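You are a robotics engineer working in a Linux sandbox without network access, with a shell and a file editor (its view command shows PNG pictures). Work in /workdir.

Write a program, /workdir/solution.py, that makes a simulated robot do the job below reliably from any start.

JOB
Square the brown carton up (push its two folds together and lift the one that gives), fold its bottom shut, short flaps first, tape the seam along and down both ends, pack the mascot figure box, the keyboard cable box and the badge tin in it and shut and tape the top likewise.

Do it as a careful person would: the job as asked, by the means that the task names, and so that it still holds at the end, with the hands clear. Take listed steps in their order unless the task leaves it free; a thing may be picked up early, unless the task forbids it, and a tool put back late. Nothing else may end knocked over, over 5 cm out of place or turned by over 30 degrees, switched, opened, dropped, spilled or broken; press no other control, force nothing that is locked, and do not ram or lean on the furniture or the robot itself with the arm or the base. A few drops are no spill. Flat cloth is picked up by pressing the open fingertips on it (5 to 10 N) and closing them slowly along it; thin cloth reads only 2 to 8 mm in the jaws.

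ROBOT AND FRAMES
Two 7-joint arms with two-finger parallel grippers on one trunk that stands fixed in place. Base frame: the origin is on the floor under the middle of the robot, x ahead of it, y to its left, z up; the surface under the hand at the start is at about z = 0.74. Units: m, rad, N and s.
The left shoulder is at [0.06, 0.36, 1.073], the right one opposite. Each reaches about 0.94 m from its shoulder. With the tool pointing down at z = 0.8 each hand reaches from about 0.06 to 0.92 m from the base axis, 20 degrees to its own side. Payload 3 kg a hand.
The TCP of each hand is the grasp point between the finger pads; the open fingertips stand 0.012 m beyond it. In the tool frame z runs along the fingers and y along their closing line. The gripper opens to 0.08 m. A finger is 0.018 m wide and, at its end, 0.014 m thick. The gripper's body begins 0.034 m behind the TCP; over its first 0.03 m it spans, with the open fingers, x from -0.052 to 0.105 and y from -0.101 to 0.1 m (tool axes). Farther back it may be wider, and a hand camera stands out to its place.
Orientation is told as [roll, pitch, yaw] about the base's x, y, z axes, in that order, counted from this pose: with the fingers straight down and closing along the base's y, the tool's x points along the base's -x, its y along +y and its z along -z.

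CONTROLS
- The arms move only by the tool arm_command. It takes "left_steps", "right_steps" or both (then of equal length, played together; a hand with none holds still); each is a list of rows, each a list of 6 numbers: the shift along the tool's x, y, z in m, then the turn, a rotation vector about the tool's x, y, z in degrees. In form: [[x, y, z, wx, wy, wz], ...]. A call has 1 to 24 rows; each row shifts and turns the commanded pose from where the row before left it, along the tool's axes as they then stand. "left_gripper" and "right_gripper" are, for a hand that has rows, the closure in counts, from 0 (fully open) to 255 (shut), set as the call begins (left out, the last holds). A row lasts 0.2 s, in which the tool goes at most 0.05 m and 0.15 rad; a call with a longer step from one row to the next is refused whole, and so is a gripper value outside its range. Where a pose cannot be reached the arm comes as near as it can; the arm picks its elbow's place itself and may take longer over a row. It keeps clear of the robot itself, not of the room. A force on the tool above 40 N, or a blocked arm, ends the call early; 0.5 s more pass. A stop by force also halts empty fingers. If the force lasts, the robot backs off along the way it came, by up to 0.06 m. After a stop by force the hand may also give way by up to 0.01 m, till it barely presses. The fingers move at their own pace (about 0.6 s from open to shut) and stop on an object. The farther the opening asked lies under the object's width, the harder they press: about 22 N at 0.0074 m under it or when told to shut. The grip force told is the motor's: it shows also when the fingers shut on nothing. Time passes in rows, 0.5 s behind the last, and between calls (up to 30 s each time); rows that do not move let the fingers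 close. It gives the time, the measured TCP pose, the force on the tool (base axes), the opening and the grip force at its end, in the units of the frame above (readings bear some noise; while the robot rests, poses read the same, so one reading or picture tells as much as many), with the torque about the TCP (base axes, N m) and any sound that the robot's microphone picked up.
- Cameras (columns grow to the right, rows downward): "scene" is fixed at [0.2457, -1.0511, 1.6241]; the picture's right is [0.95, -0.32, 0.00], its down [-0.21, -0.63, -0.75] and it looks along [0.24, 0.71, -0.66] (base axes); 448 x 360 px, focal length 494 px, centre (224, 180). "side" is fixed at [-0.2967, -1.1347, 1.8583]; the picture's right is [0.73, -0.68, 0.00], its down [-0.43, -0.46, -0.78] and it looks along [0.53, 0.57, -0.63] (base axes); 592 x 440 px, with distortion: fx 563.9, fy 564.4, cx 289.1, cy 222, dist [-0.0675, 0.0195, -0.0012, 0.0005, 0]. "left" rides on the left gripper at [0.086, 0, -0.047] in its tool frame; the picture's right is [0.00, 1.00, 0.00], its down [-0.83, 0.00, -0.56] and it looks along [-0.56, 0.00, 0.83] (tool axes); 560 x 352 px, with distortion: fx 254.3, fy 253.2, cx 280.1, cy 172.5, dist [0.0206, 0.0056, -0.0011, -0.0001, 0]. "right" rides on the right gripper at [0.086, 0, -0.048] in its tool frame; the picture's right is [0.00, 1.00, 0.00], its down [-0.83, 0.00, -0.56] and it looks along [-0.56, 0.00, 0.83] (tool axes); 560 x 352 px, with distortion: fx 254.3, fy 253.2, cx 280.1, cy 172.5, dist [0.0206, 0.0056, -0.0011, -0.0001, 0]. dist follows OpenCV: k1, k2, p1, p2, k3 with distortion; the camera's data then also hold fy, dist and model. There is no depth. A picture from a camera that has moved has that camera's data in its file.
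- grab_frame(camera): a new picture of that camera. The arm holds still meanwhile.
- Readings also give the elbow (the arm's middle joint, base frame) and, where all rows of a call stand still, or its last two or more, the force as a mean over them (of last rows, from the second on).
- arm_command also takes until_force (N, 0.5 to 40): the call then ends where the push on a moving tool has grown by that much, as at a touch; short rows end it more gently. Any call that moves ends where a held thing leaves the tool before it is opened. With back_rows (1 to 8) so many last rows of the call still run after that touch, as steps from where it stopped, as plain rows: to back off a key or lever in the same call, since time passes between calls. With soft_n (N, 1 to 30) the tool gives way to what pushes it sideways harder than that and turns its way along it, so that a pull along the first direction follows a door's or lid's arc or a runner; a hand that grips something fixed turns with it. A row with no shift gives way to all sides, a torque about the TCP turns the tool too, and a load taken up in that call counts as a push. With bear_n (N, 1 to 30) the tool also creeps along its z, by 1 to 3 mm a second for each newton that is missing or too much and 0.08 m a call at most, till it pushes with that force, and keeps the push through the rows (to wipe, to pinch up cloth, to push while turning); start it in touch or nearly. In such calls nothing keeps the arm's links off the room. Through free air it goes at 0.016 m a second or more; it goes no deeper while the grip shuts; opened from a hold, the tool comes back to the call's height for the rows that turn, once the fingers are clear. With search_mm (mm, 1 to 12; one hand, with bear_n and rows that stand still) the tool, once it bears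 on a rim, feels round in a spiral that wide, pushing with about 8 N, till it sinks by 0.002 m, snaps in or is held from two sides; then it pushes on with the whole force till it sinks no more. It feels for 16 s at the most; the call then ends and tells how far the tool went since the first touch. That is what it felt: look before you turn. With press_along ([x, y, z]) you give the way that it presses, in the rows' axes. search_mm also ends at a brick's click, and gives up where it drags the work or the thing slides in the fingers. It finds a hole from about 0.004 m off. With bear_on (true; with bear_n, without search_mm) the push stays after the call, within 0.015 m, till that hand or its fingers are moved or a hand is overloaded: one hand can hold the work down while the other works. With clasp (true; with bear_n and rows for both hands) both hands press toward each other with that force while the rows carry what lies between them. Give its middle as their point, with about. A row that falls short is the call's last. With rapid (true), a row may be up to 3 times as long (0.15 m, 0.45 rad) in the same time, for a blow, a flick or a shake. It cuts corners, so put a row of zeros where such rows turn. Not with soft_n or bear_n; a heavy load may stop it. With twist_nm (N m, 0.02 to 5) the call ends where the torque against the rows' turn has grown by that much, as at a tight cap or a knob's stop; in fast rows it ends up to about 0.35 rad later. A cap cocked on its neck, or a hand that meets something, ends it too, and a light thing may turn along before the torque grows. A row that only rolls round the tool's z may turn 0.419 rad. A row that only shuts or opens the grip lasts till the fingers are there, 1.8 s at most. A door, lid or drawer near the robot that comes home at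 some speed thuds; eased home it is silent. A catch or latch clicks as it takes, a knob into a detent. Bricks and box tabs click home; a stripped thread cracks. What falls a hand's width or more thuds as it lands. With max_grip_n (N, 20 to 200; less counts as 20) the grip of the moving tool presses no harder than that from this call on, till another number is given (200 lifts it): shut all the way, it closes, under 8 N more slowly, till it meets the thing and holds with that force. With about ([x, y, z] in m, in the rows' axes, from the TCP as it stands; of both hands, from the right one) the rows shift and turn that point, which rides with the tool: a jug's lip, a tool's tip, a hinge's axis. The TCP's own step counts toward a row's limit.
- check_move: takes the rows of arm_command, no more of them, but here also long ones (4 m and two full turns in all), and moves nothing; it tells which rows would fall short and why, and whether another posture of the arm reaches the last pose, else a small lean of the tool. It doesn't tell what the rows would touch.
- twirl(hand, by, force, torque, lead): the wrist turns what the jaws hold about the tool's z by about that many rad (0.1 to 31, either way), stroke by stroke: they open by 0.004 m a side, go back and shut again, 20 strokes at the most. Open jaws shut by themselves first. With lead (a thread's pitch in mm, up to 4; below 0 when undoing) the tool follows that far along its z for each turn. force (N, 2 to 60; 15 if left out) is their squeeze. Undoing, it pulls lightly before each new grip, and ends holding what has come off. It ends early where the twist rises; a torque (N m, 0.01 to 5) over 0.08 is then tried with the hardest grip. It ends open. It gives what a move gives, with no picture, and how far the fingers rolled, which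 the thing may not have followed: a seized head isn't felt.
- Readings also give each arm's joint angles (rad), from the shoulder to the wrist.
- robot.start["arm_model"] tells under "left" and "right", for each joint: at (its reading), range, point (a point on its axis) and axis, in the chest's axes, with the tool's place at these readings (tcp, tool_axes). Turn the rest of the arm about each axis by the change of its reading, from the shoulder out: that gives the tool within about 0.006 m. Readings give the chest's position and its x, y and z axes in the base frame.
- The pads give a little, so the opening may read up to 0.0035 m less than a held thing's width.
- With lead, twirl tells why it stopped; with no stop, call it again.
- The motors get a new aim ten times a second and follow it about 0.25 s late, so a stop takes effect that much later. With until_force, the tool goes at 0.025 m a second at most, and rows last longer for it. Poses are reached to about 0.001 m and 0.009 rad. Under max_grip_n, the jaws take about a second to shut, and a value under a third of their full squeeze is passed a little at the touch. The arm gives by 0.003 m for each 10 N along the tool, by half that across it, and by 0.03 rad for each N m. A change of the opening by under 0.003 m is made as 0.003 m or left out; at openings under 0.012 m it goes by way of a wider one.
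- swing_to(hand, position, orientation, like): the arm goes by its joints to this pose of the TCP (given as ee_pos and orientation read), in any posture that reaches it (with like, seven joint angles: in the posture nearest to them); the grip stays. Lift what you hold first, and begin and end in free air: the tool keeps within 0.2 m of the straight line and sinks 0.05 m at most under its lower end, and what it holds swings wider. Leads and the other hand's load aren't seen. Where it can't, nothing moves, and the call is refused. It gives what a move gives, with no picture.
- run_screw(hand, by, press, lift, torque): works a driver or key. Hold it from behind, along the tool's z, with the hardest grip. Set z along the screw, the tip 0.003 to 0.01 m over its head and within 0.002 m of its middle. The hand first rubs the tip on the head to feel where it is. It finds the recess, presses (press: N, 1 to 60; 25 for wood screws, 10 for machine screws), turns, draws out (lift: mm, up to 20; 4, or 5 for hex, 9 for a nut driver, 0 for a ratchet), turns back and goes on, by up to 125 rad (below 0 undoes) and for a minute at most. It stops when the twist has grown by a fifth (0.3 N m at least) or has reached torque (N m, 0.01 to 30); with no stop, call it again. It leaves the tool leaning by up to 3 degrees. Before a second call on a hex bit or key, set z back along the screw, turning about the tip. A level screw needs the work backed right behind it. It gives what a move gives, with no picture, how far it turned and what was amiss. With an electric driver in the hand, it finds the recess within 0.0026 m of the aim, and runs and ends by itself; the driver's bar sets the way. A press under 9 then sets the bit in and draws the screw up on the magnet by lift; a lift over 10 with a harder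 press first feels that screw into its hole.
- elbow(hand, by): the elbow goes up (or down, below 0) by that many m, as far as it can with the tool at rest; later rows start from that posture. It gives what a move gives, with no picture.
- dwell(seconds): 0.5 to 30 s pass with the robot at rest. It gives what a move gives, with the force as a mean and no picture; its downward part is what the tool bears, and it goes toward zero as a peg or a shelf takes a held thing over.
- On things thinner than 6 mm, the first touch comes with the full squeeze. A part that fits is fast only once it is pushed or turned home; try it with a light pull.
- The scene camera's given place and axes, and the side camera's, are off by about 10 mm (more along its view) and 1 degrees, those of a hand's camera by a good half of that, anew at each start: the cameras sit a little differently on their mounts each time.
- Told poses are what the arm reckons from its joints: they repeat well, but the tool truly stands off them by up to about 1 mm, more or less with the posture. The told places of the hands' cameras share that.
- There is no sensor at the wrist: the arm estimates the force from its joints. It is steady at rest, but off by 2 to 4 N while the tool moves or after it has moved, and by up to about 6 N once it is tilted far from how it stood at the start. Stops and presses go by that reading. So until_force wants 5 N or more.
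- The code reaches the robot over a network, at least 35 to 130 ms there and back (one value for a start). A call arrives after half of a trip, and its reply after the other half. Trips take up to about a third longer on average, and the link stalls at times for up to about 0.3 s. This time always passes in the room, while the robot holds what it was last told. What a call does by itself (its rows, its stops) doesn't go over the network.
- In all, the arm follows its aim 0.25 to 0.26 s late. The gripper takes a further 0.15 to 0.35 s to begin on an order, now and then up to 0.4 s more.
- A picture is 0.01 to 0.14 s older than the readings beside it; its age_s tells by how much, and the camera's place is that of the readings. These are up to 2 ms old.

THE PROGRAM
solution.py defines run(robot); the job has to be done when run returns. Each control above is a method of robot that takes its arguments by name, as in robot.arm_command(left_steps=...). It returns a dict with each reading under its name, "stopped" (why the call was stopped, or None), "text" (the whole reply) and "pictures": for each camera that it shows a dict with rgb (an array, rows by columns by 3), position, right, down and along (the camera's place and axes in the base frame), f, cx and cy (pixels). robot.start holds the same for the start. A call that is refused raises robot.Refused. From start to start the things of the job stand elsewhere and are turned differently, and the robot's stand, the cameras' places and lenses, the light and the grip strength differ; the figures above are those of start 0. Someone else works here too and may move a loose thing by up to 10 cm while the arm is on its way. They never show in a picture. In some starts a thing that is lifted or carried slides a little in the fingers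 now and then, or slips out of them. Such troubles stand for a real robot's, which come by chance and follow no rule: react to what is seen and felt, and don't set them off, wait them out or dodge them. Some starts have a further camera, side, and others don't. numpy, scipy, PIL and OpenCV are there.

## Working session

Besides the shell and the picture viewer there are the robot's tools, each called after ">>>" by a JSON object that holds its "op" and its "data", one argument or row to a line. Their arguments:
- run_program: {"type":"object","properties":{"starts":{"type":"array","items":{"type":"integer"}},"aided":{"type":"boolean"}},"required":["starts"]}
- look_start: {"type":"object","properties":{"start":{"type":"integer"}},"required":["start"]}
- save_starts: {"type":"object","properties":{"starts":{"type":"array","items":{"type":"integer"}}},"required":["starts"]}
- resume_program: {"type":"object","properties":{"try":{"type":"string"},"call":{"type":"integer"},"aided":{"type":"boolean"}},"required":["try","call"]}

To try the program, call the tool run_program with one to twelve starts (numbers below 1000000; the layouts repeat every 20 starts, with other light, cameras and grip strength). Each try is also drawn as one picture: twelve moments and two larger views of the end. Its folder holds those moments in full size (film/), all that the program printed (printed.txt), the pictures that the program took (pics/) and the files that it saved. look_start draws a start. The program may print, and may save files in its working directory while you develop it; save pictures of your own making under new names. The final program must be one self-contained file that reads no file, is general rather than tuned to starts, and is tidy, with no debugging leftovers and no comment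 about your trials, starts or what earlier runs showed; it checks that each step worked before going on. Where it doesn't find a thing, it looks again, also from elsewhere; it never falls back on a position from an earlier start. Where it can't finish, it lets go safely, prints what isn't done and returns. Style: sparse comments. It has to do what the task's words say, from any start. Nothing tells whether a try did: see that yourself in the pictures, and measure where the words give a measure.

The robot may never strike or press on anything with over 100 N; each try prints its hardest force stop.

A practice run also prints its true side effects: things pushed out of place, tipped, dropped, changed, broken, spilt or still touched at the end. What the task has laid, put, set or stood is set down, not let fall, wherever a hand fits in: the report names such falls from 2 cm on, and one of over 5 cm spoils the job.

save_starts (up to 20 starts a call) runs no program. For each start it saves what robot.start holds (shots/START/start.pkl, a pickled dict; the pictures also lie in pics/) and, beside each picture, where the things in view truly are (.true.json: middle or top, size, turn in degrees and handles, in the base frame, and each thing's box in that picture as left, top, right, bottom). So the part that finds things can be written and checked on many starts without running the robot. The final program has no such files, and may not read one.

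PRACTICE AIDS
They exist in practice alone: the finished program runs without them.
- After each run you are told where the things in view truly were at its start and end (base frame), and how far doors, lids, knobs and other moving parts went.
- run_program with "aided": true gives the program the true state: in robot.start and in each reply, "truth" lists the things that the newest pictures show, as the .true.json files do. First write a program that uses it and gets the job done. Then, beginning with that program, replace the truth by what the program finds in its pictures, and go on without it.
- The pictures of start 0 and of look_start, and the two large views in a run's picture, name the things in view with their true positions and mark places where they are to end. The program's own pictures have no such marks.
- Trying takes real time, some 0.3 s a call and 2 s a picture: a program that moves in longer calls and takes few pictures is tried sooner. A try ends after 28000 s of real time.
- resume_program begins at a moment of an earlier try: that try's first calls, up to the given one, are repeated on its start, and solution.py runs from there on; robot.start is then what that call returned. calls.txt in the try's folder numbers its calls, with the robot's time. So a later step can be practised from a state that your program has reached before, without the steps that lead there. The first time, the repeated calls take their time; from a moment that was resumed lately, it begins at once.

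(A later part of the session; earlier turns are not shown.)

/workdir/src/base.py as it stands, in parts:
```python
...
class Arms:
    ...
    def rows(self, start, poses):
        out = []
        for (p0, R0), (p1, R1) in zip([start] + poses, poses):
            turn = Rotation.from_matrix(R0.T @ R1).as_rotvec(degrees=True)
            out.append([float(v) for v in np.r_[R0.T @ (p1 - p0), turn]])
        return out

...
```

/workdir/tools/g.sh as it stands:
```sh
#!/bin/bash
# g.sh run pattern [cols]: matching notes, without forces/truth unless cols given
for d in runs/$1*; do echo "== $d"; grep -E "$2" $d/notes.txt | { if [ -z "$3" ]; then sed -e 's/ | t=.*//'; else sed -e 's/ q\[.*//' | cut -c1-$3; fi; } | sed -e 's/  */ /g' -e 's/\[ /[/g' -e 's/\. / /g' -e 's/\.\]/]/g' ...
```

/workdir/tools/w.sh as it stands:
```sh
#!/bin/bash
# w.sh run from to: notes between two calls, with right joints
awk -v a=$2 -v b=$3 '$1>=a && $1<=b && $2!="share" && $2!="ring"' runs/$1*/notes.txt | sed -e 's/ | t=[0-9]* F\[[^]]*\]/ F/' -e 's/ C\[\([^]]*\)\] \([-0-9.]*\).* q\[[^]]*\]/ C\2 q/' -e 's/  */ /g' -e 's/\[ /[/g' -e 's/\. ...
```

>>> {"op": "run_program", "data": {
  "starts": [32,33,34,37,38,39,43,46,51,50],
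  "aided": true
}}

```text
start 32: the program ran to its end; ended at 953 s after 588 calls; force stops 0; side effects: none; picture: runs/076_start32/film.png
truly, at the start (base frame, m): brown carton middle [0.418, -0.16, 0.742], turned -94.0 degrees; mascot figure box middle [0.502, 0.095, 0.767], turned -73.0 degrees; brown carton inside top [0.374, -0.157, 0.818], turned -94.0 degrees; keyboard cable box middle [0.409, 0.074, 0.762], turned -77.0 degrees; badge tin middle [0.316, 0.053, 0.761], turned -77.0 degrees; brown carton back top flap middle [0.498, -0.315, 0.751], turned to 0.0 degrees (shut 90.0, open 0.0); carton leaflet middle [0.778, -0.253, 0.873], turned -73.0 degrees; brown carton back wall middle [0.409, -0.31, 0.751], turned to 178.0 degrees (shut 90.0, open 0.0); brown carton front top flap middle [0.507, -0.166, 0.742], turned to 0.0 degrees (shut 90.0, open 0.0); brown carton right wall middle [0.407, -0.34, 0.744], turned to 2.0 degrees (shut 90.0, open 0.0); prize board middle [0.409, 0.074, 0.743], turned -77.0 degrees; brown carton left top flap middle [0.505, -0.135, 0.748], turned to 0.0 degrees (shut 90.0, open 0.0); brown carton left wall middle [0.42, -0.13, 0.748], turned to 2.0 degrees (shut 90.0, open 0.0); red tape gun middle [0.43, -0.527, 0.769], turned 8.0 degrees; brown carton back bottom flap middle [0.32, -0.304, 0.751], turned to 0.0 degrees (shut 90.0, open 0.0); brown carton right bottom flap middle [0.322, -0.334, 0.744], turned to -0.0 degrees (shut 90.0, open 0.0)
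truly, at the end (base frame, m): brown carton middle [0.541, -0.106, 0.792], turned -57.0 degrees; mascot figure box middle [0.477, -0.12, 0.767], turned -147.0 degrees; brown carton inside top [0.476, -0.147, 0.748], turned -57.0 degrees; keyboard cable box middle [0.514, -0.167, 0.763], turned -150.0 degrees; badge tin middle [0.512, -0.127, 0.801], turned -176.0 degrees; red tape gun middle [0.429, -0.528, 0.769], turned 8.0 degrees; purple lead middle [0.555, 0.295, 0.743]; prize board middle [0.41, 0.079, 0.743], turned -76.0 degrees; purple plug middle [0.534, 0.434, 0.745], turned 0.0 degrees; brown carton right top flap middle [0.513, -0.205, 0.839], turned to 90.0 degrees (shut 90.0, open 0.0); blue lead middle [0.634, 0.295, 0.743]; purple t-shirt middle [0.663, -0.712, 0.784], its own corners (two of the hem, then the upper outer ends) [[0.655, -0.618, 0.743], [0.681, -0.722, 0.742], [0.534, -0.631, 0.752], [0.722, -0.643, 0.741]], the middle of its top edge [0.631, -0.822, 0.745], 12% lying open; brown carton right wall middle [0.533, -0.237, 0.792], turned to 89.8 degrees (shut 90.0, open 0.0); purple plug middle [0.576, 0.434, 0.745], turned 0.0 degrees; brown carton left top flap middle [0.439, -0.089, 0.839], turned to 90.0 degrees (shut 90.0, open 0.0); brown carton left wall middle [0.418, -0.057, 0.792], turned to 89.8 degrees (shut 90.0, open 0.0)
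truly, parts that move: brown carton back top flap turns from 90 (shut) to 0 (open) degrees: 0 at the start, -0.8 to 90.3 on the way, 90.3 at the end; brown carton back wall turns from 90 (shut) to 0 (open) degrees: 178 at the start, 45 to 178 on the way, 90.2 at the end; brown carton front top flap turns from 90 (shut) to 0 (open) degrees: 0 at the start, -2 to 90.3 on the way, 90.3 at the end; brown carton right wall turns from 90 (shut) to 0 (open) degrees: 2 at the start, 2 to 135 on the way, 89.8 at the end; brown carton left top flap turns from 90 (shut) to 0 (open) degrees: 0 at the start, -3.1 to 114.5 on the way, 90 at the end; brown carton left wall turns from 90 (shut) to 0 (open) degrees: 2 at the start, 2 to 135 on the way, 89.8 at the end; brown carton back bottom flap turns from 90 (shut) to 0 (open) degrees: 0 at the start, 0 to 90.3 on the way, 90 at the end; brown carton right bottom flap turns from 90 (shut) to 0 (open) degrees: -0 at the start, -0 to 119.6 on the way, 89.7 at the end
Done

start 33: the program ran to its end; ended at 1014 s after 611 calls; force stops 0; side effects: none; picture: runs/076_start33/film.png
truly, at the start (base frame, m): brown carton middle [0.551, -0.074, 0.742], turned -97.0 degrees; mascot figure box middle [0.48, 0.305, 0.767], turned 4.0 degrees; brown carton inside top [0.507, -0.068, 0.818], turned -97.0 degrees; keyboard cable box middle [0.481, 0.21, 0.762], turned 0.0 degrees; badge tin middle [0.481, 0.115, 0.761], turned 0.0 degrees; brown carton back top flap middle [0.622, -0.233, 0.751], turned to 0.0 degrees (shut 90.0, open 0.0); brown carton back wall middle [0.534, -0.222, 0.751], turned to 178.0 degrees (shut 90.0, open 0.0); prize board middle [0.481, 0.21, 0.743], turned 0.0 degrees; brown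 carton right wall middle [0.531, -0.253, 0.744], turned to 2.0 degrees (shut 90.0, open 0.0); brown carton front top flap middle [0.64, -0.084, 0.742], turned to 0.0 degrees (shut 90.0, open 0.0); brown carton left top flap middle [0.639, -0.053, 0.748], turned to 0.0 degrees (shut 90.0, open 0.0); carton leaflet middle [0.874, -0.236, 0.873], turned -74.0 degrees; brown carton left wall middle [0.555, -0.044, 0.748], turned to 2.0 degrees (shut 90.0, open 0.0); brown carton back bottom flap middle [0.446, -0.212, 0.751], turned to 0.0 degrees (shut 90.0, open 0.0); purple lead middle [0.655, 0.395, 0.743]; brown carton right bottom flap middle [0.446, -0.243, 0.744], turned to -0.0 degrees (shut 90.0, open 0.0)
truly, at the end (base frame, m): brown carton middle [0.438, -0.162, 0.792], turned 123.0 degrees; mascot figure box middle [0.502, -0.148, 0.767], turned -147.0 degrees; brown carton inside top [0.502, -0.121, 0.748], turned 123.0 degrees; keyboard cable box middle [0.469, -0.104, 0.763], turned -148.0 degrees; badge tin middle [0.461, -0.128, 0.798], turned 80.0 degrees; prize board middle [0.481, 0.21, 0.743], turned 0.0 degrees; red tape gun middle [0.649, -0.446, 0.792], turned 106.0 degrees; brown carton right top flap middle [0.465, -0.063, 0.839], turned to 89.9 degrees (shut 90.0, open 0.0); brown carton right wall middle [0.445, -0.031, 0.792], turned to 89.9 degrees (shut 90.0, open 0.0); brown carton left top flap middle [0.54, -0.178, 0.839], turned to 89.9 degrees (shut 90.0, open 0.0); brown carton left wall middle [0.561, -0.21, 0.792], turned to 89.9 degrees (shut 90.0, open 0.0); purple t-shirt middle [0.762, -0.615, 0.781], its own corners (two of the hem, then the upper outer ends) [[0.755, -0.518, 0.743], [0.782, -0.622, 0.741], [0.635, -0.541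, 0.754], [0.822, -0.543, 0.741]], the middle of its top edge [0.731, -0.723, 0.744], 12% lying open; purple lead middle [0.655, 0.395, 0.743]; brown carton back top flap middle [0.535, -0.1, 0.843], turned to 90.2 degrees (shut 90.0, open 0.0); brown carton front top flap middle [0.47, -0.142, 0.843], turned to 90.2 degrees (shut 90.0, open 0.0)
truly, parts that move: brown carton back top flap turns from 90 (shut) to 0 (open) degrees: 0 at the start, -0.3 to 90.3 on the way, 90.2 at the end; brown carton back wall turns from 90 (shut) to 0 (open) degrees: 178 at the start, 45 to 178 on the way, 90.1 at the end; brown carton right wall turns from 90 (shut) to 0 (open) degrees: 2 at the start, 2 to 135 on the way, 89.9 at the end; brown carton front top flap turns from 90 (shut) to 0 (open) degrees: 0 at the start, -2 to 90.3 on the way, 90.2 at the end; brown carton left top flap turns from 90 (shut) to 0 (open) degrees: 0 at the start, -4.7 to 122 on the way, 89.9 at the end; brown carton left wall turns from 90 (shut) to 0 (open) degrees: 2 at the start, 2 to 135 on the way, 89.9 at the end; brown carton back bottom flap turns from 90 (shut) to 0 (open) degrees: 0 at the start, 0 to 90.3 on the way, 89.9 at the end; brown carton right bottom flap turns from 90 (shut) to 0 (open) degrees: -0 at the start, -0 to 121.4 on the way, 89.7 at the end
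Could not tape the top: stopped in row 7 (right hand): the held thing left the tool; the commanded pose is now the measured one
Done

start 34: the program ran to its end; ended at 952 s after 558 calls; force stops 0; side effects: none; picture: runs/076_start34/film.png
truly, at the start (base frame, m): brown carton middle [0.549, -0.143, 0.742], turned -102.0 degrees; mascot figure box middle [0.664, 0.101, 0.767], turned -98.0 degrees; brown carton inside top [0.506, -0.134, 0.818], turned -102.0 degrees; keyboard cable box middle [0.571, 0.12, 0.762], turned -102.0 degrees; badge tin middle [0.478, 0.139, 0.761], turned -102.0 degrees; brown carton back wall middle [0.519, -0.29, 0.751], turned to 178.0 degrees (shut 90.0, open 0.0); brown carton back bottom flap middle [0.432, -0.272, 0.751], turned to 0.0 degrees (shut 90.0, open 0.0); brown carton right wall middle [0.512, -0.32, 0.744], turned to 2.0 degrees (shut 90.0, open 0.0); brown carton right bottom flap middle [0.429, -0.302, 0.744], turned to -0.0 degrees (shut 90.0, open 0.0); brown carton back top flap middle [0.606, -0.308, 0.751], turned to 0.0 degrees (shut 90.0, open 0.0); brown carton front bottom flap middle [0.463, -0.125, 0.742], turned to 0.0 degrees (shut 90.0, open 0.0); brown carton left wall middle [0.556, -0.114, 0.748], turned to 2.0 degrees (shut 90.0, open 0.0); brown carton left bottom flap middle [0.473, -0.096, 0.748], turned to 0.0 degrees (shut 90.0, open 0.0); prize board middle [0.571, 0.12, 0.743], turned -102.0 degrees; brown carton front top flap middle [0.636, -0.161, 0.742], turned to 0.0 degrees (shut 90.0, open 0.0); brown carton left top flap middle [0.639, -0.131, 0.748], turned to 0.0 degrees (shut 90.0, open 0.0)
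truly, at the end (base frame, m): brown carton middle [0.587, -0.117, 0.792], turned -57.0 degrees; mascot figure box middle [0.522, -0.129, 0.767], turned -147.0 degrees; brown carton inside top [0.522, -0.159, 0.748], turned -57.0 degrees; keyboard cable box middle [0.558, -0.175, 0.763], turned -150.0 degrees; badge tin middle [0.564, -0.15, 0.798], turned 159.0 degrees; red tape gun middle [0.626, -0.491, 0.769], turned 6.0 degrees; prize board middle [0.571, 0.12, 0.743], turned -102.0 degrees; brown carton right top flap middle [0.56, -0.216, 0.839], turned to 90.0 degrees (shut 90.0, open 0.0); brown carton right wall middle [0.58, -0.248, 0.792], turned to 89.9 degrees (shut 90.0, open 0.0); brown carton back top flap middle [0.49, -0.18, 0.843], turned to 90.3 degrees (shut 90.0, open 0.0); brown carton back wall middle [0.458, -0.201, 0.792], turned to 90.1 degrees (shut 90.0, open 0.0); brown carton left top flap middle [0.485, -0.101, 0.839], turned to 90.0 degrees (shut 90.0, open 0.0); brown carton left wall middle [0.464, -0.069, 0.792], turned to 89.9 degrees (shut 90.0, open 0.0)
truly, parts that move: brown carton back wall turns from 90 (shut) to 0 (open) degrees: 178 at the start, 45 to 178 on the way, 90.1 at the end; brown carton back bottom flap turns from 90 (shut) to 0 (open) degrees: 0 at the start, -0.3 to 90.3 on the way, 90 at the end; brown carton right wall turns from 90 (shut) to 0 (open) degrees: 2 at the start, 2 to 135 on the way, 89.9 at the end; brown carton right bottom flap turns from 90 (shut) to 0 (open) degrees: -0 at the start, -0 to 122.5 on the way, 89.7 at the end; brown carton back top flap turns from 90 (shut) to 0 (open) degrees: 0 at the start, -0.4 to 90.3 on the way, 90.3 at the end; brown carton front bottom flap turns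 from 90 (shut) to 0 (open) degrees: 0 at the start, -2.2 to 90.3 on the way, 90 at the end; brown carton left wall turns from 90 (shut) to 0 (open) degrees: 2 at the start, 2 to 135 on the way, 89.9 at the end; brown carton left bottom flap turns from 90 (shut) to 0 (open) degrees: 0 at the start, 0 to 121.9 on the way, 89.7 at the end
Done

start 37: the program ran to its end; ended at 932 s after 561 calls; force stops 0; side effects: none; picture: runs/076_start37/film.png
truly, at the start (base frame, m): brown carton middle [0.491, -0.141, 0.742], turned -92.0 degrees; mascot figure box middle [0.542, 0.049, 0.767], turned -176.0 degrees; brown carton inside top [0.446, -0.139, 0.818], turned -92.0 degrees; keyboard cable box middle [0.541, 0.144, 0.762], turned -179.0 degrees; badge tin middle [0.54, 0.239, 0.761], turned -179.0 degrees; prize board middle [0.541, 0.144, 0.743], turned -179.0 degrees; brown carton back top flap middle [0.575, -0.293, 0.751], turned to 0.0 degrees (shut 90.0, open 0.0); brown carton back wall middle [0.486, -0.29, 0.751], turned to 178.0 degrees (shut 90.0, open 0.0); brown carton right top flap middle [0.57, -0.323, 0.744], turned to -0.0 degrees (shut 90.0, open 0.0); brown carton front top flap middle [0.58, -0.143, 0.742], turned to 0.0 degrees (shut 90.0, open 0.0); brown carton right wall middle [0.485, -0.321, 0.744], turned to 2.0 degrees (shut 90.0, open 0.0); brown carton left top flap middle [0.576, -0.113, 0.748], turned to 0.0 degrees (shut 90.0, open 0.0); purple lead middle [0.655, 0.345, 0.743]; brown carton left wall middle [0.492, -0.111, 0.748], turned to 2.0 degrees (shut 90.0, open 0.0); brown carton back bottom flap middle [0.398, -0.288, 0.751], turned to 0.0 degrees (shut 90.0, open 0.0); brown carton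 right bottom flap middle [0.401, -0.318, 0.744], turned to -0.0 degrees (shut 90.0, open 0.0)
truly, at the end (base frame, m): brown carton middle [0.554, -0.125, 0.792], turned -57.0 degrees; mascot figure box middle [0.491, -0.139, 0.767], turned -147.0 degrees; brown carton inside top [0.489, -0.167, 0.748], turned -57.0 degrees; keyboard cable box middle [0.525, -0.185, 0.763], turned -148.0 degrees; badge tin middle [0.53, -0.163, 0.798], turned 90.0 degrees; red tape gun middle [0.561, -0.503, 0.769], turned 0.0 degrees; prize board middle [0.541, 0.144, 0.743], turned -179.0 degrees; brown carton right top flap middle [0.527, -0.224, 0.839], turned to 90.0 degrees (shut 90.0, open 0.0); brown carton right wall middle [0.548, -0.256, 0.792], turned to 89.9 degrees (shut 90.0, open 0.0); brown carton back top flap middle [0.457, -0.188, 0.843], turned to 90.3 degrees (shut 90.0, open 0.0); purple lead middle [0.655, 0.345, 0.743]; brown carton back wall middle [0.425, -0.209, 0.792], turned to 90.1 degrees (shut 90.0, open 0.0); brown carton left top flap middle [0.452, -0.109, 0.839], turned to 90.0 degrees (shut 90.0, open 0.0); brown carton left wall middle [0.431, -0.077, 0.792], turned to 89.9 degrees (shut 90.0, open 0.0); brown carton front top flap middle [0.522, -0.146, 0.843], turned to 90.3 degrees (shut 90.0, open 0.0); purple t-shirt middle [0.763, -0.661, 0.784], its own corners (two of the hem, then the upper outer ends) [[0.755, -0.568, 0.743], [0.781, -0.672, 0.742], [0.634, -0.581, 0.752], [0.822, -0.593, 0.741]], the middle of its top edge [0.731, -0.772, 0.745], 12% lying open
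truly, parts that move: brown carton back top flap turns from 90 (shut) to 0 (open) degrees: 0 at the start, -1 to 90.3 on the way, 90.3 at the end; brown carton back wall turns from 90 (shut) to 0 (open) degrees: 178 at the start, 45 to 178 on the way, 90.1 at the end; brown carton right top flap turns from 90 (shut) to 0 (open) degrees: -0 at the start, -0.4 to 111.4 on the way, 90 at the end; brown carton front top flap turns from 90 (shut) to 0 (open) degrees: 0 at the start, -2 to 90.3 on the way, 90.3 at the end; brown carton right wall turns from 90 (shut) to 0 (open) degrees: 2 at the start, 2 to 135 on the way, 89.9 at the end; brown carton left top flap turns from 90 (shut) to 0 (open) degrees: 0 at the start, -4.1 to 120.8 on the way, 90 at the end; brown carton left wall turns from 90 (shut) to 0 (open) degrees: 2 at the start, 2 to 135 on the way, 89.9 at the end; brown carton back bottom flap turns from 90 (shut) to 0 (open) degrees: 0 at the start, 0 to 90.3 on the way, 90 at the end
Done

start 38: the program ran to its end; ended at 923 s after 575 calls; force stops 0; side effects: none; picture: runs/076_start38/film.png
truly, at the start (base frame, m): mascot figure box middle [0.488, 0.126, 0.767], turned -170.0 degrees; brown carton inside top [0.421, -0.076, 0.818], turned -83.0 degrees; keyboard cable box middle [0.478, 0.221, 0.762], turned -174.0 degrees; badge tin middle [0.468, 0.315, 0.761], turned -174.0 degrees; brown carton back top flap middle [0.572, -0.208, 0.751], turned to 0.0 degrees (shut 90.0, open 0.0); brown carton front top flap middle [0.554, -0.059, 0.742], turned to 0.0 degrees (shut 90.0, open 0.0); brown carton left top flap middle [0.546, -0.03, 0.748], turned to 0.0 degrees (shut 90.0, open 0.0); brown carton back wall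 middle [0.484, -0.219, 0.751], turned to 178.0 degrees (shut 90.0, open 0.0); brown carton left wall middle [0.462, -0.041, 0.748], turned to 2.0 degrees (shut 90.0, open 0.0); brown carton right wall middle [0.488, -0.249, 0.744], turned to 2.0 degrees (shut 90.0, open 0.0); brown carton back bottom flap middle [0.396, -0.23, 0.751], turned to 0.0 degrees (shut 90.0, open 0.0); brown carton front bottom flap middle [0.377, -0.081, 0.742], turned to 0.0 degrees (shut 90.0, open 0.0); brown carton left bottom flap middle [0.378, -0.051, 0.748], turned to 0.0 degrees (shut 90.0, open 0.0); brown carton right bottom flap middle [0.404, -0.26, 0.744], turned to -0.0 degrees (shut 90.0, open 0.0); carton leaflet middle [0.83, -0.261, 0.873], turned -86.0 degrees; red tape gun middle [0.529, -0.403, 0.769], turned 8.0 degrees
truly, at the end (base frame, m): brown carton middle [0.552, -0.042, 0.792], turned -57.0 degrees; mascot figure box middle [0.487, -0.055, 0.767], turned -147.0 degrees; brown carton inside top [0.487, -0.084, 0.748], turned -57.0 degrees; keyboard cable box middle [0.523, -0.1, 0.763], turned -150.0 degrees; badge tin middle [0.53, -0.077, 0.798], turned 90.0 degrees; prize board middle [0.478, 0.221, 0.743], turned -174.0 degrees; red tape gun middle [0.534, -0.414, 0.769], turned 8.0 degrees; brown carton left top flap middle [0.45, -0.026, 0.839], turned to 90.0 degrees (shut 90.0, open 0.0); brown carton left wall middle [0.429, 0.006, 0.792], turned to 89.8 degrees (shut 90.0, open 0.0); brown carton front top flap middle [0.52, -0.063, 0.843], turned to 90.3 degrees (shut 90.0, open 0.0); brown carton back top flap middle [0.455, -0.105, 0.843], turned to 90.3 degrees (shut 90.0, open 0.0); purple t-shirt middle [0.763, -0.612, 0.784], its own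 corners (two of the hem, then the upper outer ends) [[0.755, -0.518, 0.743], [0.781, -0.622, 0.742], [0.634, -0.531, 0.752], [0.822, -0.543, 0.741]], the middle of its top edge [0.731, -0.722, 0.745], 12% lying open; brown carton left bottom flap middle [0.45, -0.026, 0.745], turned to 89.7 degrees (shut 90.0, open 0.0); purple lead middle [0.655, 0.395, 0.743]
truly, parts that move: brown carton back top flap turns from 90 (shut) to 0 (open) degrees: 0 at the start, -0.4 to 90.3 on the way, 90.3 at the end; brown carton front top flap turns from 90 (shut) to 0 (open) degrees: 0 at the start, -2 to 90.3 on the way, 90.3 at the end; brown carton left top flap turns from 90 (shut) to 0 (open) degrees: 0 at the start, -5 to 122 on the way, 90 at the end; brown carton back wall turns from 90 (shut) to 0 (open) degrees: 178 at the start, 45 to 178 on the way, 90.2 at the end; brown carton left wall turns from 90 (shut) to 0 (open) degrees: 2 at the start, 2 to 135 on the way, 89.8 at the end; brown carton right wall turns from 90 (shut) to 0 (open) degrees: 2 at the start, 2 to 135 on the way, 89.8 at the end; brown carton back bottom flap turns from 90 (shut) to 0 (open) degrees: 0 at the start, -0.5 to 90.3 on the way, 90 at the end; brown carton front bottom flap turns from 90 (shut) to 0 (open) degrees: 0 at the start, -2.1 to 90.3 on the way, 90 at the end
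Done

start 39: the program ran to its end; ended at 1036 s after 668 calls; force stops 0; side effects: none; picture: runs/076_start39/film.png
truly, at the start (base frame, m): brown carton middle [0.477, -0.087, 0.742], turned -90.0 degrees; mascot figure box middle [0.513, 0.292, 0.767], turned -17.0 degrees; brown carton inside top [0.433, -0.087, 0.818], turned -90.0 degrees; keyboard cable box middle [0.479, 0.203, 0.762], turned -21.0 degrees; badge tin middle [0.445, 0.114, 0.761], turned -21.0 degrees; brown carton back wall middle [0.477, -0.237, 0.751], turned to 178.0 degrees (shut 90.0, open 0.0); brown carton right wall middle [0.477, -0.267, 0.744], turned to 2.0 degrees (shut 90.0, open 0.0); brown carton back bottom flap middle [0.388, -0.236, 0.751], turned to 0.0 degrees (shut 90.0, open 0.0); brown carton back top flap middle [0.566, -0.237, 0.751], turned to 0.0 degrees (shut 90.0, open 0.0); brown carton right bottom flap middle [0.392, -0.267, 0.744], turned to -0.0 degrees (shut 90.0, open 0.0); brown carton left wall middle [0.477, -0.057, 0.748], turned to 2.0 degrees (shut 90.0, open 0.0); brown carton front bottom flap middle [0.389, -0.086, 0.742], turned to 0.0 degrees (shut 90.0, open 0.0); brown carton front top flap middle [0.566, -0.087, 0.742], turned to 0.0 degrees (shut 90.0, open 0.0); brown carton left bottom flap middle [0.393, -0.056, 0.748], turned to 0.0 degrees (shut 90.0, open 0.0); brown carton left top flap middle [0.562, -0.057, 0.748], turned to 0.0 degrees (shut 90.0, open 0.0); prize board middle [0.479, 0.203, 0.743], turned -21.0 degrees
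truly, at the end (base frame, m): brown carton middle [0.556, -0.102, 0.792], turned -57.0 degrees; mascot figure box middle [0.493, -0.116, 0.767], turned 33.0 degrees; brown carton inside top [0.491, -0.144, 0.748], turned -57.0 degrees; keyboard cable box middle [0.528, -0.161, 0.763], turned 31.0 degrees; badge tin middle [0.535, -0.137, 0.798], turned -120.0 degrees; red tape gun middle [0.541, -0.467, 0.769], turned 10.0 degrees; prize board middle [0.479, 0.203, 0.743], turned -21.0 degrees; brown carton right top flap middle [0.529, -0.202, 0.839], turned to 90.0 degrees (shut 90.0, open 0.0); brown carton left top flap middle [0.454, -0.087, 0.839], turned to 90.0 degrees (shut 90.0, open 0.0); brown carton right wall middle [0.55, -0.234, 0.792], turned to 89.9 degrees (shut 90.0, open 0.0); brown carton left wall middle [0.433, -0.055, 0.792], turned to 89.9 degrees (shut 90.0, open 0.0); purple lead middle [0.655, 0.345, 0.743]; brown carton back top flap middle [0.459, -0.165, 0.843], turned to 90.3 degrees (shut 90.0, open 0.0); brown carton back wall middle [0.427, -0.186, 0.792], turned to 90.1 degrees (shut 90.0, open 0.0); purple t-shirt middle [0.763, -0.662, 0.784], its own corners (two of the hem, then the upper outer ends) [[0.755, -0.568, 0.743], [0.781, -0.672, 0.742], [0.634, -0.581, 0.752], [0.822, -0.593, 0.741]], the middle of its top edge [0.731, -0.772, 0.745], 12% lying open
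truly, parts that move: brown carton back wall turns from 90 (shut) to 0 (open) degrees: 178 at the start, 45 to 178 on the way, 90.1 at the end; brown carton right wall turns from 90 (shut) to 0 (open) degrees: 2 at the start, 2 to 135 on the way, 89.9 at the end; brown carton back bottom flap turns from 90 (shut) to 0 (open) degrees: 0 at the start, 0 to 90.3 on the way, 90 at the end; brown carton back top flap turns from 90 (shut) to 0 (open) degrees: 0 at the start, -0.6 to 90.3 on the way, 90.3 at the end; brown carton right bottom flap turns from 90 (shut) to 0 (open) degrees: -0 at the start, -0 to 124 on the way, 89.7 at the end; brown carton left wall turns from 90 (shut) to 0 (open) degrees: 2 at the start, 2 to 135 on the way, 89.9 at the end; brown carton front bottom flap turns from 90 (shut) to 0 (open) degrees: 0 at the start, -2.2 to 90.3 on the way, 90 at the end; brown carton front top flap turns from 90 (shut) to 0 (open) degrees: 0 at the start, -2 to 90.3 on the way, 90.3 at the end
Done

start 43: the program ran to its end; ended at 781 s after 603 calls; force stops 0; side effects: none; picture: runs/076_start43/film.png
truly, at the start (base frame, m): brown carton middle [0.493, -0.116, 0.742], turned -69.0 degrees; mascot figure box middle [0.609, 0.123, 0.767], turned -84.0 degrees; brown carton inside top [0.451, -0.132, 0.818], turned -69.0 degrees; keyboard cable box middle [0.514, 0.12, 0.762], turned -88.0 degrees; badge tin middle [0.419, 0.117, 0.761], turned -88.0 degrees; brown carton back top flap middle [0.629, -0.224, 0.751], turned to 0.0 degrees (shut 90.0, open 0.0); brown carton back wall middle [0.546, -0.256, 0.751], turned to 178.0 degrees (shut 90.0, open 0.0); brown carton right top flap middle [0.636, -0.254, 0.744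], turned to -0.0 degrees (shut 90.0, open 0.0); brown carton right wall middle [0.557, -0.285, 0.744], turned to 2.0 degrees (shut 90.0, open 0.0); brown carton back bottom flap middle [0.463, -0.288, 0.751], turned to 0.0 degrees (shut 90.0, open 0.0); brown carton right bottom flap middle [0.478, -0.315, 0.744], turned to -0.0 degrees (shut 90.0, open 0.0); prize board middle [0.514, 0.12, 0.743], turned -88.0 degrees; red tape gun middle [0.556, -0.465, 0.769], turned 6.0 degrees; brown carton front top flap middle [0.576, -0.084, 0.742], turned to 0.0 degrees (shut 90.0, open 0.0); purple lead middle [0.655, 0.345, 0.743]; brown carton left top flap middle [0.561, -0.058, 0.748], turned to 0.0 degrees (shut 90.0, open 0.0)
truly, at the end (base frame, m): brown carton middle [0.566, -0.121, 0.866], turned 123.0 degrees; mascot figure box middle [0.609, 0.123, 0.767], turned -84.0 degrees; brown carton inside top [0.501, -0.163, 0.911], turned 123.0 degrees; keyboard cable box middle [0.514, 0.12, 0.762], turned -88.0 degrees; badge tin middle [0.419, 0.117, 0.761], turned -88.0 degrees; red tape gun middle [0.679, -0.473, 0.791], turned 118.0 degrees; brown carton left bottom flap middle [0.539, -0.221, 0.913], turned to 89.9 degrees (shut 90.0, open 0.0); brown carton left wall middle [0.56, -0.253, 0.866], turned to 89.9 degrees (shut 90.0, open 0.0); purple lead middle [0.655, 0.345, 0.743]; purple t-shirt middle [0.764, -0.665, 0.783], its own corners (two of the hem, then the upper outer ends) [[0.75, -0.572, 0.746], [0.782, -0.674, 0.741], [0.633, -0.583, 0.752], [0.823, -0.593, 0.741]], the middle of its top edge [0.73, -0.772, 0.745], 12% lying open
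truly, parts that move: brown carton back top flap turns from 90 (shut) to 0 (open) degrees: 0 at the start, -0.9 to 1.1 on the way, 0.1 at the end; brown carton back wall turns from 90 (shut) to 0 (open) degrees: 178 at the start, 45 to 178 on the way, 90.1 at the end; brown carton right top flap turns from 90 (shut) to 0 (open) degrees: -0 at the start, -0 to -0 on the way, -0 at the end; brown carton right wall turns from 90 (shut) to 0 (open) degrees: 2 at the start, 2 to 135 on the way, 89.9 at the end; brown carton back bottom flap turns from 90 (shut) to 0 (open) degrees: 0 at the start, 0 to 90.3 on the way, 90.2 at the end; brown carton right bottom flap turns from 90 (shut) to 0 (open) degrees: -0 at the start, -0 to 125.8 on the way, 89.9 at the end; brown carton front top flap turns from 90 (shut) to 0 (open) degrees: 0 at the start, -0.2 to 1.3 on the way, 0.6 at the end; brown carton left top flap turns from 90 (shut) to 0 (open) degrees: 0 at the start, 0 to 0.3 on the way, 0.3 at the end
Could not tape the bottom: the tape gun is not seen
Could not tape the bottom: the tape gun is not seen
Could not tape the bottom: the tape gun is not seen
Could not tape the bottom: the tape gun is not seen
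Could not tape the bottom: the tape gun is not seen
NOT DONE tapeB

start 46: the program ran to its end; ended at 991 s after 590 calls; force stops 0; side effects: none; picture: runs/076_start46/film.png
truly, at the start (base frame, m): brown carton middle [0.564, -0.187, 0.742], turned -114.0 degrees; mascot figure box middle [0.735, 0.061, 0.767], turned -90.0 degrees; brown carton inside top [0.523, -0.169, 0.818], turned -114.0 degrees; keyboard cable box middle [0.64, 0.068, 0.762], turned -94.0 degrees; badge tin middle [0.545, 0.075, 0.761], turned -94.0 degrees; brown carton back top flap middle [0.583, -0.36, 0.751], turned to 0.0 degrees (shut 90.0, open 0.0); brown carton right top flap middle [0.567, -0.386, 0.744], turned to -0.0 degrees (shut 90.0, open 0.0); brown carton back wall middle [0.502, -0.324, 0.751], turned to 178.0 degrees (shut 90.0, open 0.0); prize board middle [0.64, 0.068, 0.743], turned -94.0 degrees; brown carton right wall middle [0.489, -0.351, 0.744], turned to 2.0 degrees (shut 90.0, open 0.0); red tape gun middle [0.609, -0.524, 0.769], turned 9.0 degrees; brown carton front top flap middle [0.644, -0.224, 0.742], turned to 0.0 degrees (shut 90.0, open 0.0); brown carton back bottom flap middle [0.421, -0.287, 0.751], turned to 0.0 degrees (shut 90.0, open 0.0); brown carton right bottom flap middle [0.412, -0.316, 0.744], turned to -0.0 degrees (shut 90.0, open 0.0); brown carton left top flap middle [0.653, -0.195, 0.748], turned to 0.0 degrees (shut 90.0, open 0.0); purple lead middle [0.705, 0.295, 0.743]
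truly, at the end (base frame, m): brown carton middle [0.588, -0.119, 0.792], turned -57.0 degrees; mascot figure box middle [0.526, -0.133, 0.767], turned -147.0 degrees; brown carton inside top [0.524, -0.161, 0.748], turned -57.0 degrees; keyboard cable box middle [0.559, -0.178, 0.763], turned -147.0 degrees; badge tin middle [0.557, -0.139, 0.801], turned 170.0 degrees; red tape gun middle [0.614, -0.533, 0.769], turned 8.0 degrees; brown carton right top flap middle [0.561, -0.219, 0.839], turned to 90.0 degrees (shut 90.0, open 0.0); brown carton right wall middle [0.582, -0.251, 0.792], turned to 89.9 degrees (shut 90.0, open 0.0); brown carton back top flap middle [0.491, -0.182, 0.843], turned to 90.3 degrees (shut 90.0, open 0.0); brown carton back wall middle [0.459, -0.203, 0.792], turned to 90.1 degrees (shut 90.0, open 0.0); brown carton left top flap middle [0.486, -0.104, 0.839], turned to 90.0 degrees (shut 90.0, open 0.0); brown carton left wall middle [0.465, -0.072, 0.792], turned to 89.9 degrees (shut 90.0, open 0.0); prize board middle [0.64, 0.068, 0.743], turned -94.0 degrees; purple lead middle [0.705, 0.295, 0.743]
truly, parts that move: brown carton back top flap turns from 90 (shut) to 0 (open) degrees: 0 at the start, -0.6 to 90.3 on the way, 90.3 at the end; brown carton right top flap turns from 90 (shut) to 0 (open) degrees: -0 at the start, -0.9 to 123.6 on the way, 90 at the end; brown carton back wall turns from 90 (shut) to 0 (open) degrees: 178 at the start, 45 to 178 on the way, 90.1 at the end; brown carton right wall turns from 90 (shut) to 0 (open) degrees: 2 at the start, 2 to 135 on the way, 89.9 at the end; brown carton front top flap turns from 90 (shut) to 0 (open) degrees: 0 at the start, -2 to 90.3 on the way, 90.3 at the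 end; brown carton back bottom flap turns from 90 (shut) to 0 (open) degrees: 0 at the start, 0 to 90.3 on the way, 90 at the end; brown carton right bottom flap turns from 90 (shut) to 0 (open) degrees: -0 at the start, -0 to 121.2 on the way, 89.7 at the end; brown carton left top flap turns from 90 (shut) to 0 (open) degrees: 0 at the start, -4 to 117.8 on the way, 90 at the end
Done

start 51: the program ran to its end; ended at 667 s after 439 calls; force stops 0; side effects: none; picture: runs/076_start51/film.png
truly, at the start (base frame, m): brown carton middle [0.544, -0.069, 0.742], turned -32.0 degrees; mascot figure box middle [0.696, 0.164, 0.767], turned -92.0 degrees; brown carton inside top [0.52, -0.107, 0.818], turned -32.0 degrees; keyboard cable box middle [0.602, 0.173, 0.762], turned -96.0 degrees; badge tin middle [0.507, 0.182, 0.761], turned -96.0 degrees; brown carton back bottom flap middle [0.623, -0.225, 0.751], turned to 0.0 degrees (shut 90.0, open 0.0); brown carton right bottom flap middle [0.651, -0.237, 0.744], turned to -0.0 degrees (shut 90.0, open 0.0); red tape gun middle [0.566, -0.414, 0.769], turned 11.0 degrees; brown carton back wall middle [0.671, -0.149, 0.751], turned to 178.0 degrees (shut 90.0, open 0.0); brown carton front bottom flap middle [0.497, -0.145, 0.742], turned to 0.0 degrees (shut 90.0, open 0.0); prize board middle [0.602, 0.173, 0.743], turned -96.0 degrees; brown carton left bottom flap middle [0.473, -0.125, 0.748], turned to 0.0 degrees (shut 90.0, open 0.0); brown carton left wall middle [0.519, -0.053, 0.748], turned to 2.0 degrees (shut 90.0, open 0.0); brown carton back top flap middle [0.718, -0.074, 0.751], turned to 0.0 degrees (shut 90.0, open 0.0); purple lead middle [0.705, 0.395, 0.743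]; brown carton right top flap middle [0.742, -0.094, 0.744], turned to -0.0 degrees (shut 90.0, open 0.0)
truly, at the end (base frame, m): brown carton middle [0.456, -0.081, 0.792], turned 88.0 degrees; mascot figure box middle [0.514, -0.109, 0.797], turned -9.0 degrees; brown carton inside top [0.533, -0.083, 0.748], turned 88.0 degrees; keyboard cable box middle [0.69, 0.25, 0.77], turned -162.0 degrees; badge tin middle [0.507, 0.182, 0.761], turned -96.0 degrees; brown carton left top flap middle [0.53, -0.19, 0.877], turned to 0.2 degrees (shut 90.0, open 0.0); brown carton front top flap middle [0.457, -0.081, 0.881], turned to 0.2 degrees (shut 90.0, open 0.0); purple lead middle [0.705, 0.395, 0.743]; blue lead middle [0.784, 0.395, 0.743]; prize board middle [0.602, 0.173, 0.743], turned -96.0 degrees; field recorder middle [0.93, 0.285, 0.77], turned -90.0 degrees; brown carton right top flap middle [0.536, 0.023, 0.877], turned to -0.0 degrees (shut 90.0, open 0.0); brown carton back top flap middle [0.611, -0.086, 0.881], turned to -0.6 degrees (shut 90.0, open 0.0); brown carton left wall middle [0.53, -0.19, 0.792], turned to 89.9 degrees (shut 90.0, open 0.0); headphone amp middle [0.93, 0.415, 0.777], turned -90.0 degrees; brown carton right wall middle [0.537, 0.023, 0.792], turned to 89.9 degrees (shut 90.0, open 0.0)
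truly, parts that move: brown carton back bottom flap turns from 90 (shut) to 0 (open) degrees: 0 at the start, -0.4 to 90.3 on the way, 90.1 at the end; brown carton right bottom flap turns from 90 (shut) to 0 (open) degrees: -0 at the start, -0.1 to 121.3 on the way, 89.9 at the end; brown carton back wall turns from 90 (shut) to 0 (open) degrees: 178 at the start, 45 to 178 on the way, 90.1 at the end; brown carton front bottom flap turns from 90 (shut) to 0 (open) degrees: 0 at the start, -2.2 to 90.3 on the way, 90.2 at the end; brown carton left bottom flap turns from 90 (shut) to 0 (open) degrees: 0 at the start, 0 to 124.4 on the way, 89.8 at the end; brown carton left wall turns from 90 (shut) to 0 (open) degrees: 2 at the start, 2 to 135 on the way, 89.9 at the end; brown carton back top flap turns from 90 (shut) to 0 (open) degrees: 0 at the start, -1.3 to 1.8 on the way, -0.6 at the end; brown carton right top flap turns from 90 (shut) to 0 (open) degrees: -0 at the start, -0 to -0 on the way, -0 at the end
Could not pack the keyboard cable box: left hand out of reach, approached as far as the arm can
Could not pack the keyboard cable box: left hand out of reach, approached as far as the arm can
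Could not pack the keyboard cable box: left hand out of reach, approached as far as the arm can
Could not pack the keyboard cable box: left hand out of reach, approached as far as the arm can
Could not pack the keyboard cable box: left hand out of reach, approached as far as the arm can
NOT DONE keyb

start 50: the program ran to its end; ended at 910 s after 561 calls; force stops 0; side effects: none; picture: runs/076_start50/film.png
truly, at the start (base frame, m): brown carton middle [0.499, -0.027, 0.742], turned -104.0 degrees; mascot figure box middle [0.472, 0.374, 0.767], turned 16.0 degrees; brown carton inside top [0.456, -0.016, 0.818], turned -104.0 degrees; keyboard cable box middle [0.492, 0.281, 0.762], turned 12.0 degrees; badge tin middle [0.513, 0.188, 0.761], turned 12.0 degrees; prize board middle [0.492, 0.281, 0.743], turned 12.0 degrees; purple lead middle [0.655, 0.445, 0.743]; carton leaflet middle [0.886, -0.1, 0.873], turned -96.0 degrees; brown carton back top flap middle [0.549, -0.194, 0.751], turned to 0.0 degrees (shut 90.0, open 0.0); brown carton front top flap middle [0.585, -0.048, 0.742], turned to 0.0 degrees (shut 90.0, open 0.0); brown carton left top flap middle [0.589, -0.018, 0.748], turned to 0.0 degrees (shut 90.0, open 0.0); red tape gun middle [0.56, -0.375, 0.769], turned 10.0 degrees; blue lead middle [0.734, 0.445, 0.743]; brown carton back wall middle [0.463, -0.172, 0.751], turned to 178.0 degrees (shut 90.0, open 0.0); brown carton left bottom flap middle [0.424, 0.023, 0.748], turned to 0.0 degrees (shut 90.0, open 0.0); brown carton left wall middle [0.506, 0.002, 0.748], turned to 2.0 degrees (shut 90.0, open 0.0)
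truly, at the end (base frame, m): brown carton middle [0.565, -0.006, 0.792], turned -57.0 degrees; mascot figure box middle [0.502, -0.02, 0.767], turned 33.0 degrees; keyboard cable box middle [0.538, -0.065, 0.763], turned 33.0 degrees; badge tin middle [0.541, -0.043, 0.798], turned -79.0 degrees; brown carton left top flap middle [0.463, 0.01, 0.839], turned to 90.0 degrees (shut 90.0, open 0.0); prize board middle [0.492, 0.281, 0.743], turned 12.0 degrees; brown carton left wall middle [0.442, 0.042, 0.792], turned to 89.9 degrees (shut 90.0, open 0.0); red tape gun middle [0.561, -0.374, 0.769], turned 10.0 degrees; brown carton front top flap middle [0.533, -0.026, 0.843], turned to 90.3 degrees (shut 90.0, open 0.0); brown carton back top flap middle [0.468, -0.069, 0.843], turned to 90.3 degrees (shut 90.0, open 0.0); brown carton left bottom flap middle [0.463, 0.01, 0.745], turned to 89.7 degrees (shut 90.0, open 0.0); purple t-shirt middle [0.763, -0.561, 0.784], its own corners (two of the hem, then the upper outer ends) [[0.755, -0.468, 0.743], [0.781, -0.572, 0.742], [0.634, -0.481, 0.752], [0.822, -0.493, 0.741]], the middle of its top edge [0.731, -0.672, 0.745], 12% lying open; brown carton right top flap middle [0.538, -0.105, 0.839], turned to 90.0 degrees (shut 90.0, open 0.0); brown carton back wall middle [0.436, -0.09, 0.792], turned to 90.1 degrees (shut 90.0, open 0.0)
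truly, parts that move: brown carton back top flap turns from 90 (shut) to 0 (open) degrees: 0 at the start, -0.2 to 90.3 on the way, 90.3 at the end; brown carton front top flap turns from 90 (shut) to 0 (open) degrees: 0 at the start, -2.1 to 90.3 on the way, 90.3 at the end; brown carton left top flap turns from 90 (shut) to 0 (open) degrees: 0 at the start, -3.6 to 114.9 on the way, 90 at the end; brown carton back wall turns from 90 (shut) to 0 (open) degrees: 178 at the start, 45 to 178 on the way, 90.1 at the end; brown carton left bottom flap turns from 90 (shut) to 0 (open) degrees: 0 at the start, 0 to 121.6 on the way, 89.7 at the end; brown carton left wall turns from 90 (shut) to 0 (open) degrees: 2 at the start, 2 to 135 on the way, 89.9 at the end; brown carton front bottom flap turns from 90 (shut) to 0 (open) degrees: 0 at the start, -2.1 to 90.3 on the way, 90 at the end; brown carton right wall turns from 90 (shut) to 0 (open) degrees: 2 at the start, 2 to 135 on the way, 89.9 at the end
Done
```

```bash
cd /workdir; tools/g.sh 076 "STOP|HEARD|TROUBLE" | cut -c1-110 | uniq; python3 - <<'P'
import json
for s in (33,43):
  last=None; print(s)
  for l in open(f'/workdir/runs/076_start{s}/truth.jsonl'):
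    d=json.loads(l)
    for t in d['things'] or []:
        if t['name']=='red tape gun':
            x=(t['centre'],t.get('yaw'),t.get('tilt'))
            if x!=last and (d['k']>480 or s==43): print(' ',d['k'],*x,round(d['w'],3)); last=x
P
```

```text
== runs/076_start32
== runs/076_start33
571 STOP stopped in row 7 (right hand): the held thing left the tool; the commanded pose is now the measured o
571 TROUBLE stopped in row 7 (right hand): the held thing left the tool; the commanded pose is now the measure
== runs/076_start34
== runs/076_start37
== runs/076_start38
== runs/076_start39
153 STOP stopped in row 4 (right hand): the held thing left the tool; the commanded pose is now the measured o
262 STOP stopped in row 4 (right hand): the held thing left the tool; the commanded pose is now the measured o
== runs/076_start43
214 STOP stopped in row 6 (right hand): the held thing left the tool; the commanded pose is now the measured o
289 TROUBLE the tape gun is not seen
367 TROUBLE the tape gun is not seen
445 TROUBLE the tape gun is not seen
523 TROUBLE the tape gun is not seen
601 TROUBLE the tape gun is not seen
== runs/076_start46
== runs/076_start50
== runs/076_start51
360 STOP stopped in row 8 (left hand): the held thing left the tool; the commanded pose is now the measured on
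360 HEARD thud
393 STOP None ['left hand out of reach, approached as far as the arm canrow 7 (row 7: the arm is stretched; sh
393 TROUBLE left hand out of reach, approached as far as the arm can
396 STOP None ['left hand out of reach, approached as far as the arm canrow 1 (row 1: the arm is stretched; sh
397 STOP None ['left hand out of reach, approached as far as the arm canrow 1 (row 1: the arm is stretched; sh
398 STOP None ['left hand out of reach, approached as far as the arm canrow 1 (row 1: the arm is stretched; sh
398 TROUBLE left hand out of reach, approached as far as the arm can
401 STOP None ['left hand out of reach, approached as far as the arm canrow 1 (row 1: the arm is stretched; sh
402 STOP None ['left hand out of reach, approached as far as the arm canrow 1 (row 1: the arm is stretched; sh
403 STOP None ['left hand out of reach, approached as far as the arm canrow 1 (row 1: the arm is stretched; sh
403 TROUBLE left hand out of reach, approached as far as the arm can
406 STOP None ['left hand out of reach, approached as far as the arm canrow 1 (row 1: the arm is stretched; sh
407 STOP None ['left hand out of reach, approached as far as the arm canrow 1 (row 1: the arm is stretched; sh
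408 STOP None ['left hand out of reach, approached as far as the arm canrow 1 (row 1: the arm is stretched; sh
408 TROUBLE left hand out of reach, approached as far as the arm can
411 STOP None ['left hand out of reach, approached as far as the arm canrow 1 (row 1: the arm is stretched; sh
412 STOP None ['left hand out of reach, approached as far as the arm canrow 1 (row 1: the arm is stretched; sh
435 STOP None ['left hand out of reach, approached as far as the arm canrow 6 (row 6: the arm is stretched; sh
435 TROUBLE left hand out of reach, approached as far as the arm can
438 STOP None ['left hand out of reach, approached as far as the arm canrow 1 (row 1: the arm is stretched; sh
439 STOP None ['left hand out of reach, approached as far as the arm canrow 1 (row 1: the arm is stretched; sh
33
  484 [0.648, -0.355, 1.012] 122.0 90 0.022
  498 [0.55, -0.427, 0.83] 7.0 0 0.022
  504 [0.548, -0.425, 0.769] 9.0 0 0.08
  548 [0.548, -0.424, 0.769] 9.0 0 0.022
  552 [0.645, -0.337, 1.012] 123.0 90 0.022
  553 [0.645, -0.338, 1.012] 123.0 90 0.08
  559 [0.645, -0.338, 1.012] 122.0 90 0.022
  579 [0.647, -0.433, 0.793] 106.0 90 0.08
  607 [0.649, -0.446, 0.792] 106.0 90 0.08
43
  5 [0.556, -0.465, 0.769] 6.0 0 0.08
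  127 [0.556, -0.466, 0.769] 6.0 0 0.022
  131 [0.658, -0.417, 1.087] 125.0 89 0.022
  132 [0.659, -0.417, 1.087] 125.0 89 0.08
  138 [0.658, -0.417, 1.087] 125.0 89 0.022
  152 [0.558, -0.466, 0.831] 3.0 2 0.022
  158 [0.556, -0.465, 0.769] 5.0 0 0.08
  202 [0.556, -0.466, 0.769] 5.0 0 0.022
  206 [0.655, -0.403, 1.087] 124.0 90 0.022
  213 [0.655, -0.403, 1.088] 124.0 90 0.022
  223 [0.679, -0.473, 0.791] 118.0 90 0.08
```

```bash
cd /workdir && tools/w.sh 076_start33 559 572 150; tools/w.sh 076_start43 213 220 150; python3 - <<'P'
import json
for l in open('/workdir/runs/076_start43/rows.jsonl'):
    r=json.loads(l)
    if 213<=r[0]<=218: print(r[0],r[1],{k:(len(v) if isinstance(v,list) else v) for k,v in r[2].items()},round(r[5],1))
from PIL import Image
import glob
a=sorted(glob.glob('/workdir/runs/076_start43/film/*'))
print([x.split('/')[-1] for x in a])
print([x.split('/')[-1] for x in sorted(glob.glob('/workdir/runs/076_start43/pics/*.png'))][40:56])
P
```

```text
559 HOLD 2 [26.8 1.7 0 0.5] true [26.5 2.6 1.2] F[2 1 -6] C-57.0 q [0.1 -0 -0.2 2.4 1.7 0.8 -1.9]
560 roll [-137 -48 -48] snap [0.2 0.5 -0 ] F[1 -0 -4] C-57.0 q [-0 0.4 -0.2 2.2 1.8 1.2 -1.7]
561 roll [-114 -30 -48] R [1.6 -3.9 1.1] F[6 -8 -6] C-57.0 q [-0 0.3 -0.2 2.3 1.8 1.1 -1.7]
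562 roll [-114 1 -42] R [1.3 -3 0.8] F[4 -5 -6] C-57.0 q [0 0.2 -0.2 2.4 1.8 1 -1.7]
563 roll [-105 5.5 -22 ] R [-0.6 0.5 0.7] F[2 -1 -2] C-57.0 q [0.1 -0 -0.1 2.5 2 0.7 -2 ]
564 roll [-98 3.5 -19 ] R [-0.5 0.1 2.2] F[3 -2 2] C-57.0 q [0.2 -0.1 -0.1 2.5 2 0.7 -2 ]
565 roll [-50 3.5 -18 ] R [-0.4 -0.1 2.1] F[2 -1 4] C-57.0 q [0.2 -0.1 -0 2.6 2.2 0.6 -2.1]
567 roll [30 3.5 -18 ] R [-0.8 -0 2.1] F[2 -0 4] C-57.0 q [0.3 -0.2 0.1 2.6 2.4 0.5 -2.2]
569 parted snap F[1 -0 -4] C-57.0 q [0.1 -0 -0.2 2.4 1.7 0.8 -1.8]
571 STOP stopped in row 7 (right hand): the held thing left the tool[] F[1 -0 -2] C-57.0 q [0 -0.1 -0.2 2.5 2 0.7 -1.5]
571 TROUBLE stopped in row 7 (right hand): the held thing left the tool[1 -0 -2] C-57.0 q [0 -0.1 -0.2 2.5 2 0.7 -1.5]
213 HOLD 2 [27.7 2.1 -0 0.1] true [26.3 2.9 2.5] F[3 -0 -2] C123.0 q [-0.1 -0.1 -0.2 2.3 1.5 0.8 -1.6]
214 STOP stopped in row 6 (right hand): the held thing left the tool[] F[5 -1 1] C123.0 q [-0.2 0.3 -0.2 2.2 1.6 1.2 -1.5]
214 arm_command {'right_steps': 6} 2.4
215 arm_command {'right_steps': 2} 0.9
216 arm_command {'right_steps': 6} 1.7
217 arm_command {'left_steps': 4} 1.4
218 arm_command {'right_steps': 24} 5.5
['00_0s.png', '01_33s.png', '02_73s.png', '03_99s.png', '04_146s.png', '05_183s.png', '06_257s.png', '07_317s.png', '08_442s.png', '09_547s.png', '10_718s.png', '11_781s.png']
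['195_right.png', '210_left.png', '211_right.png', '225_left.png', '226_right.png', '232_right.png', '236_right.png', '240_right.png', '241_left.png', '248_right.png', '259_right.png', '261_right.png', '266_left.png', '267_right.png', '269_left.png', '270_right.png']
```

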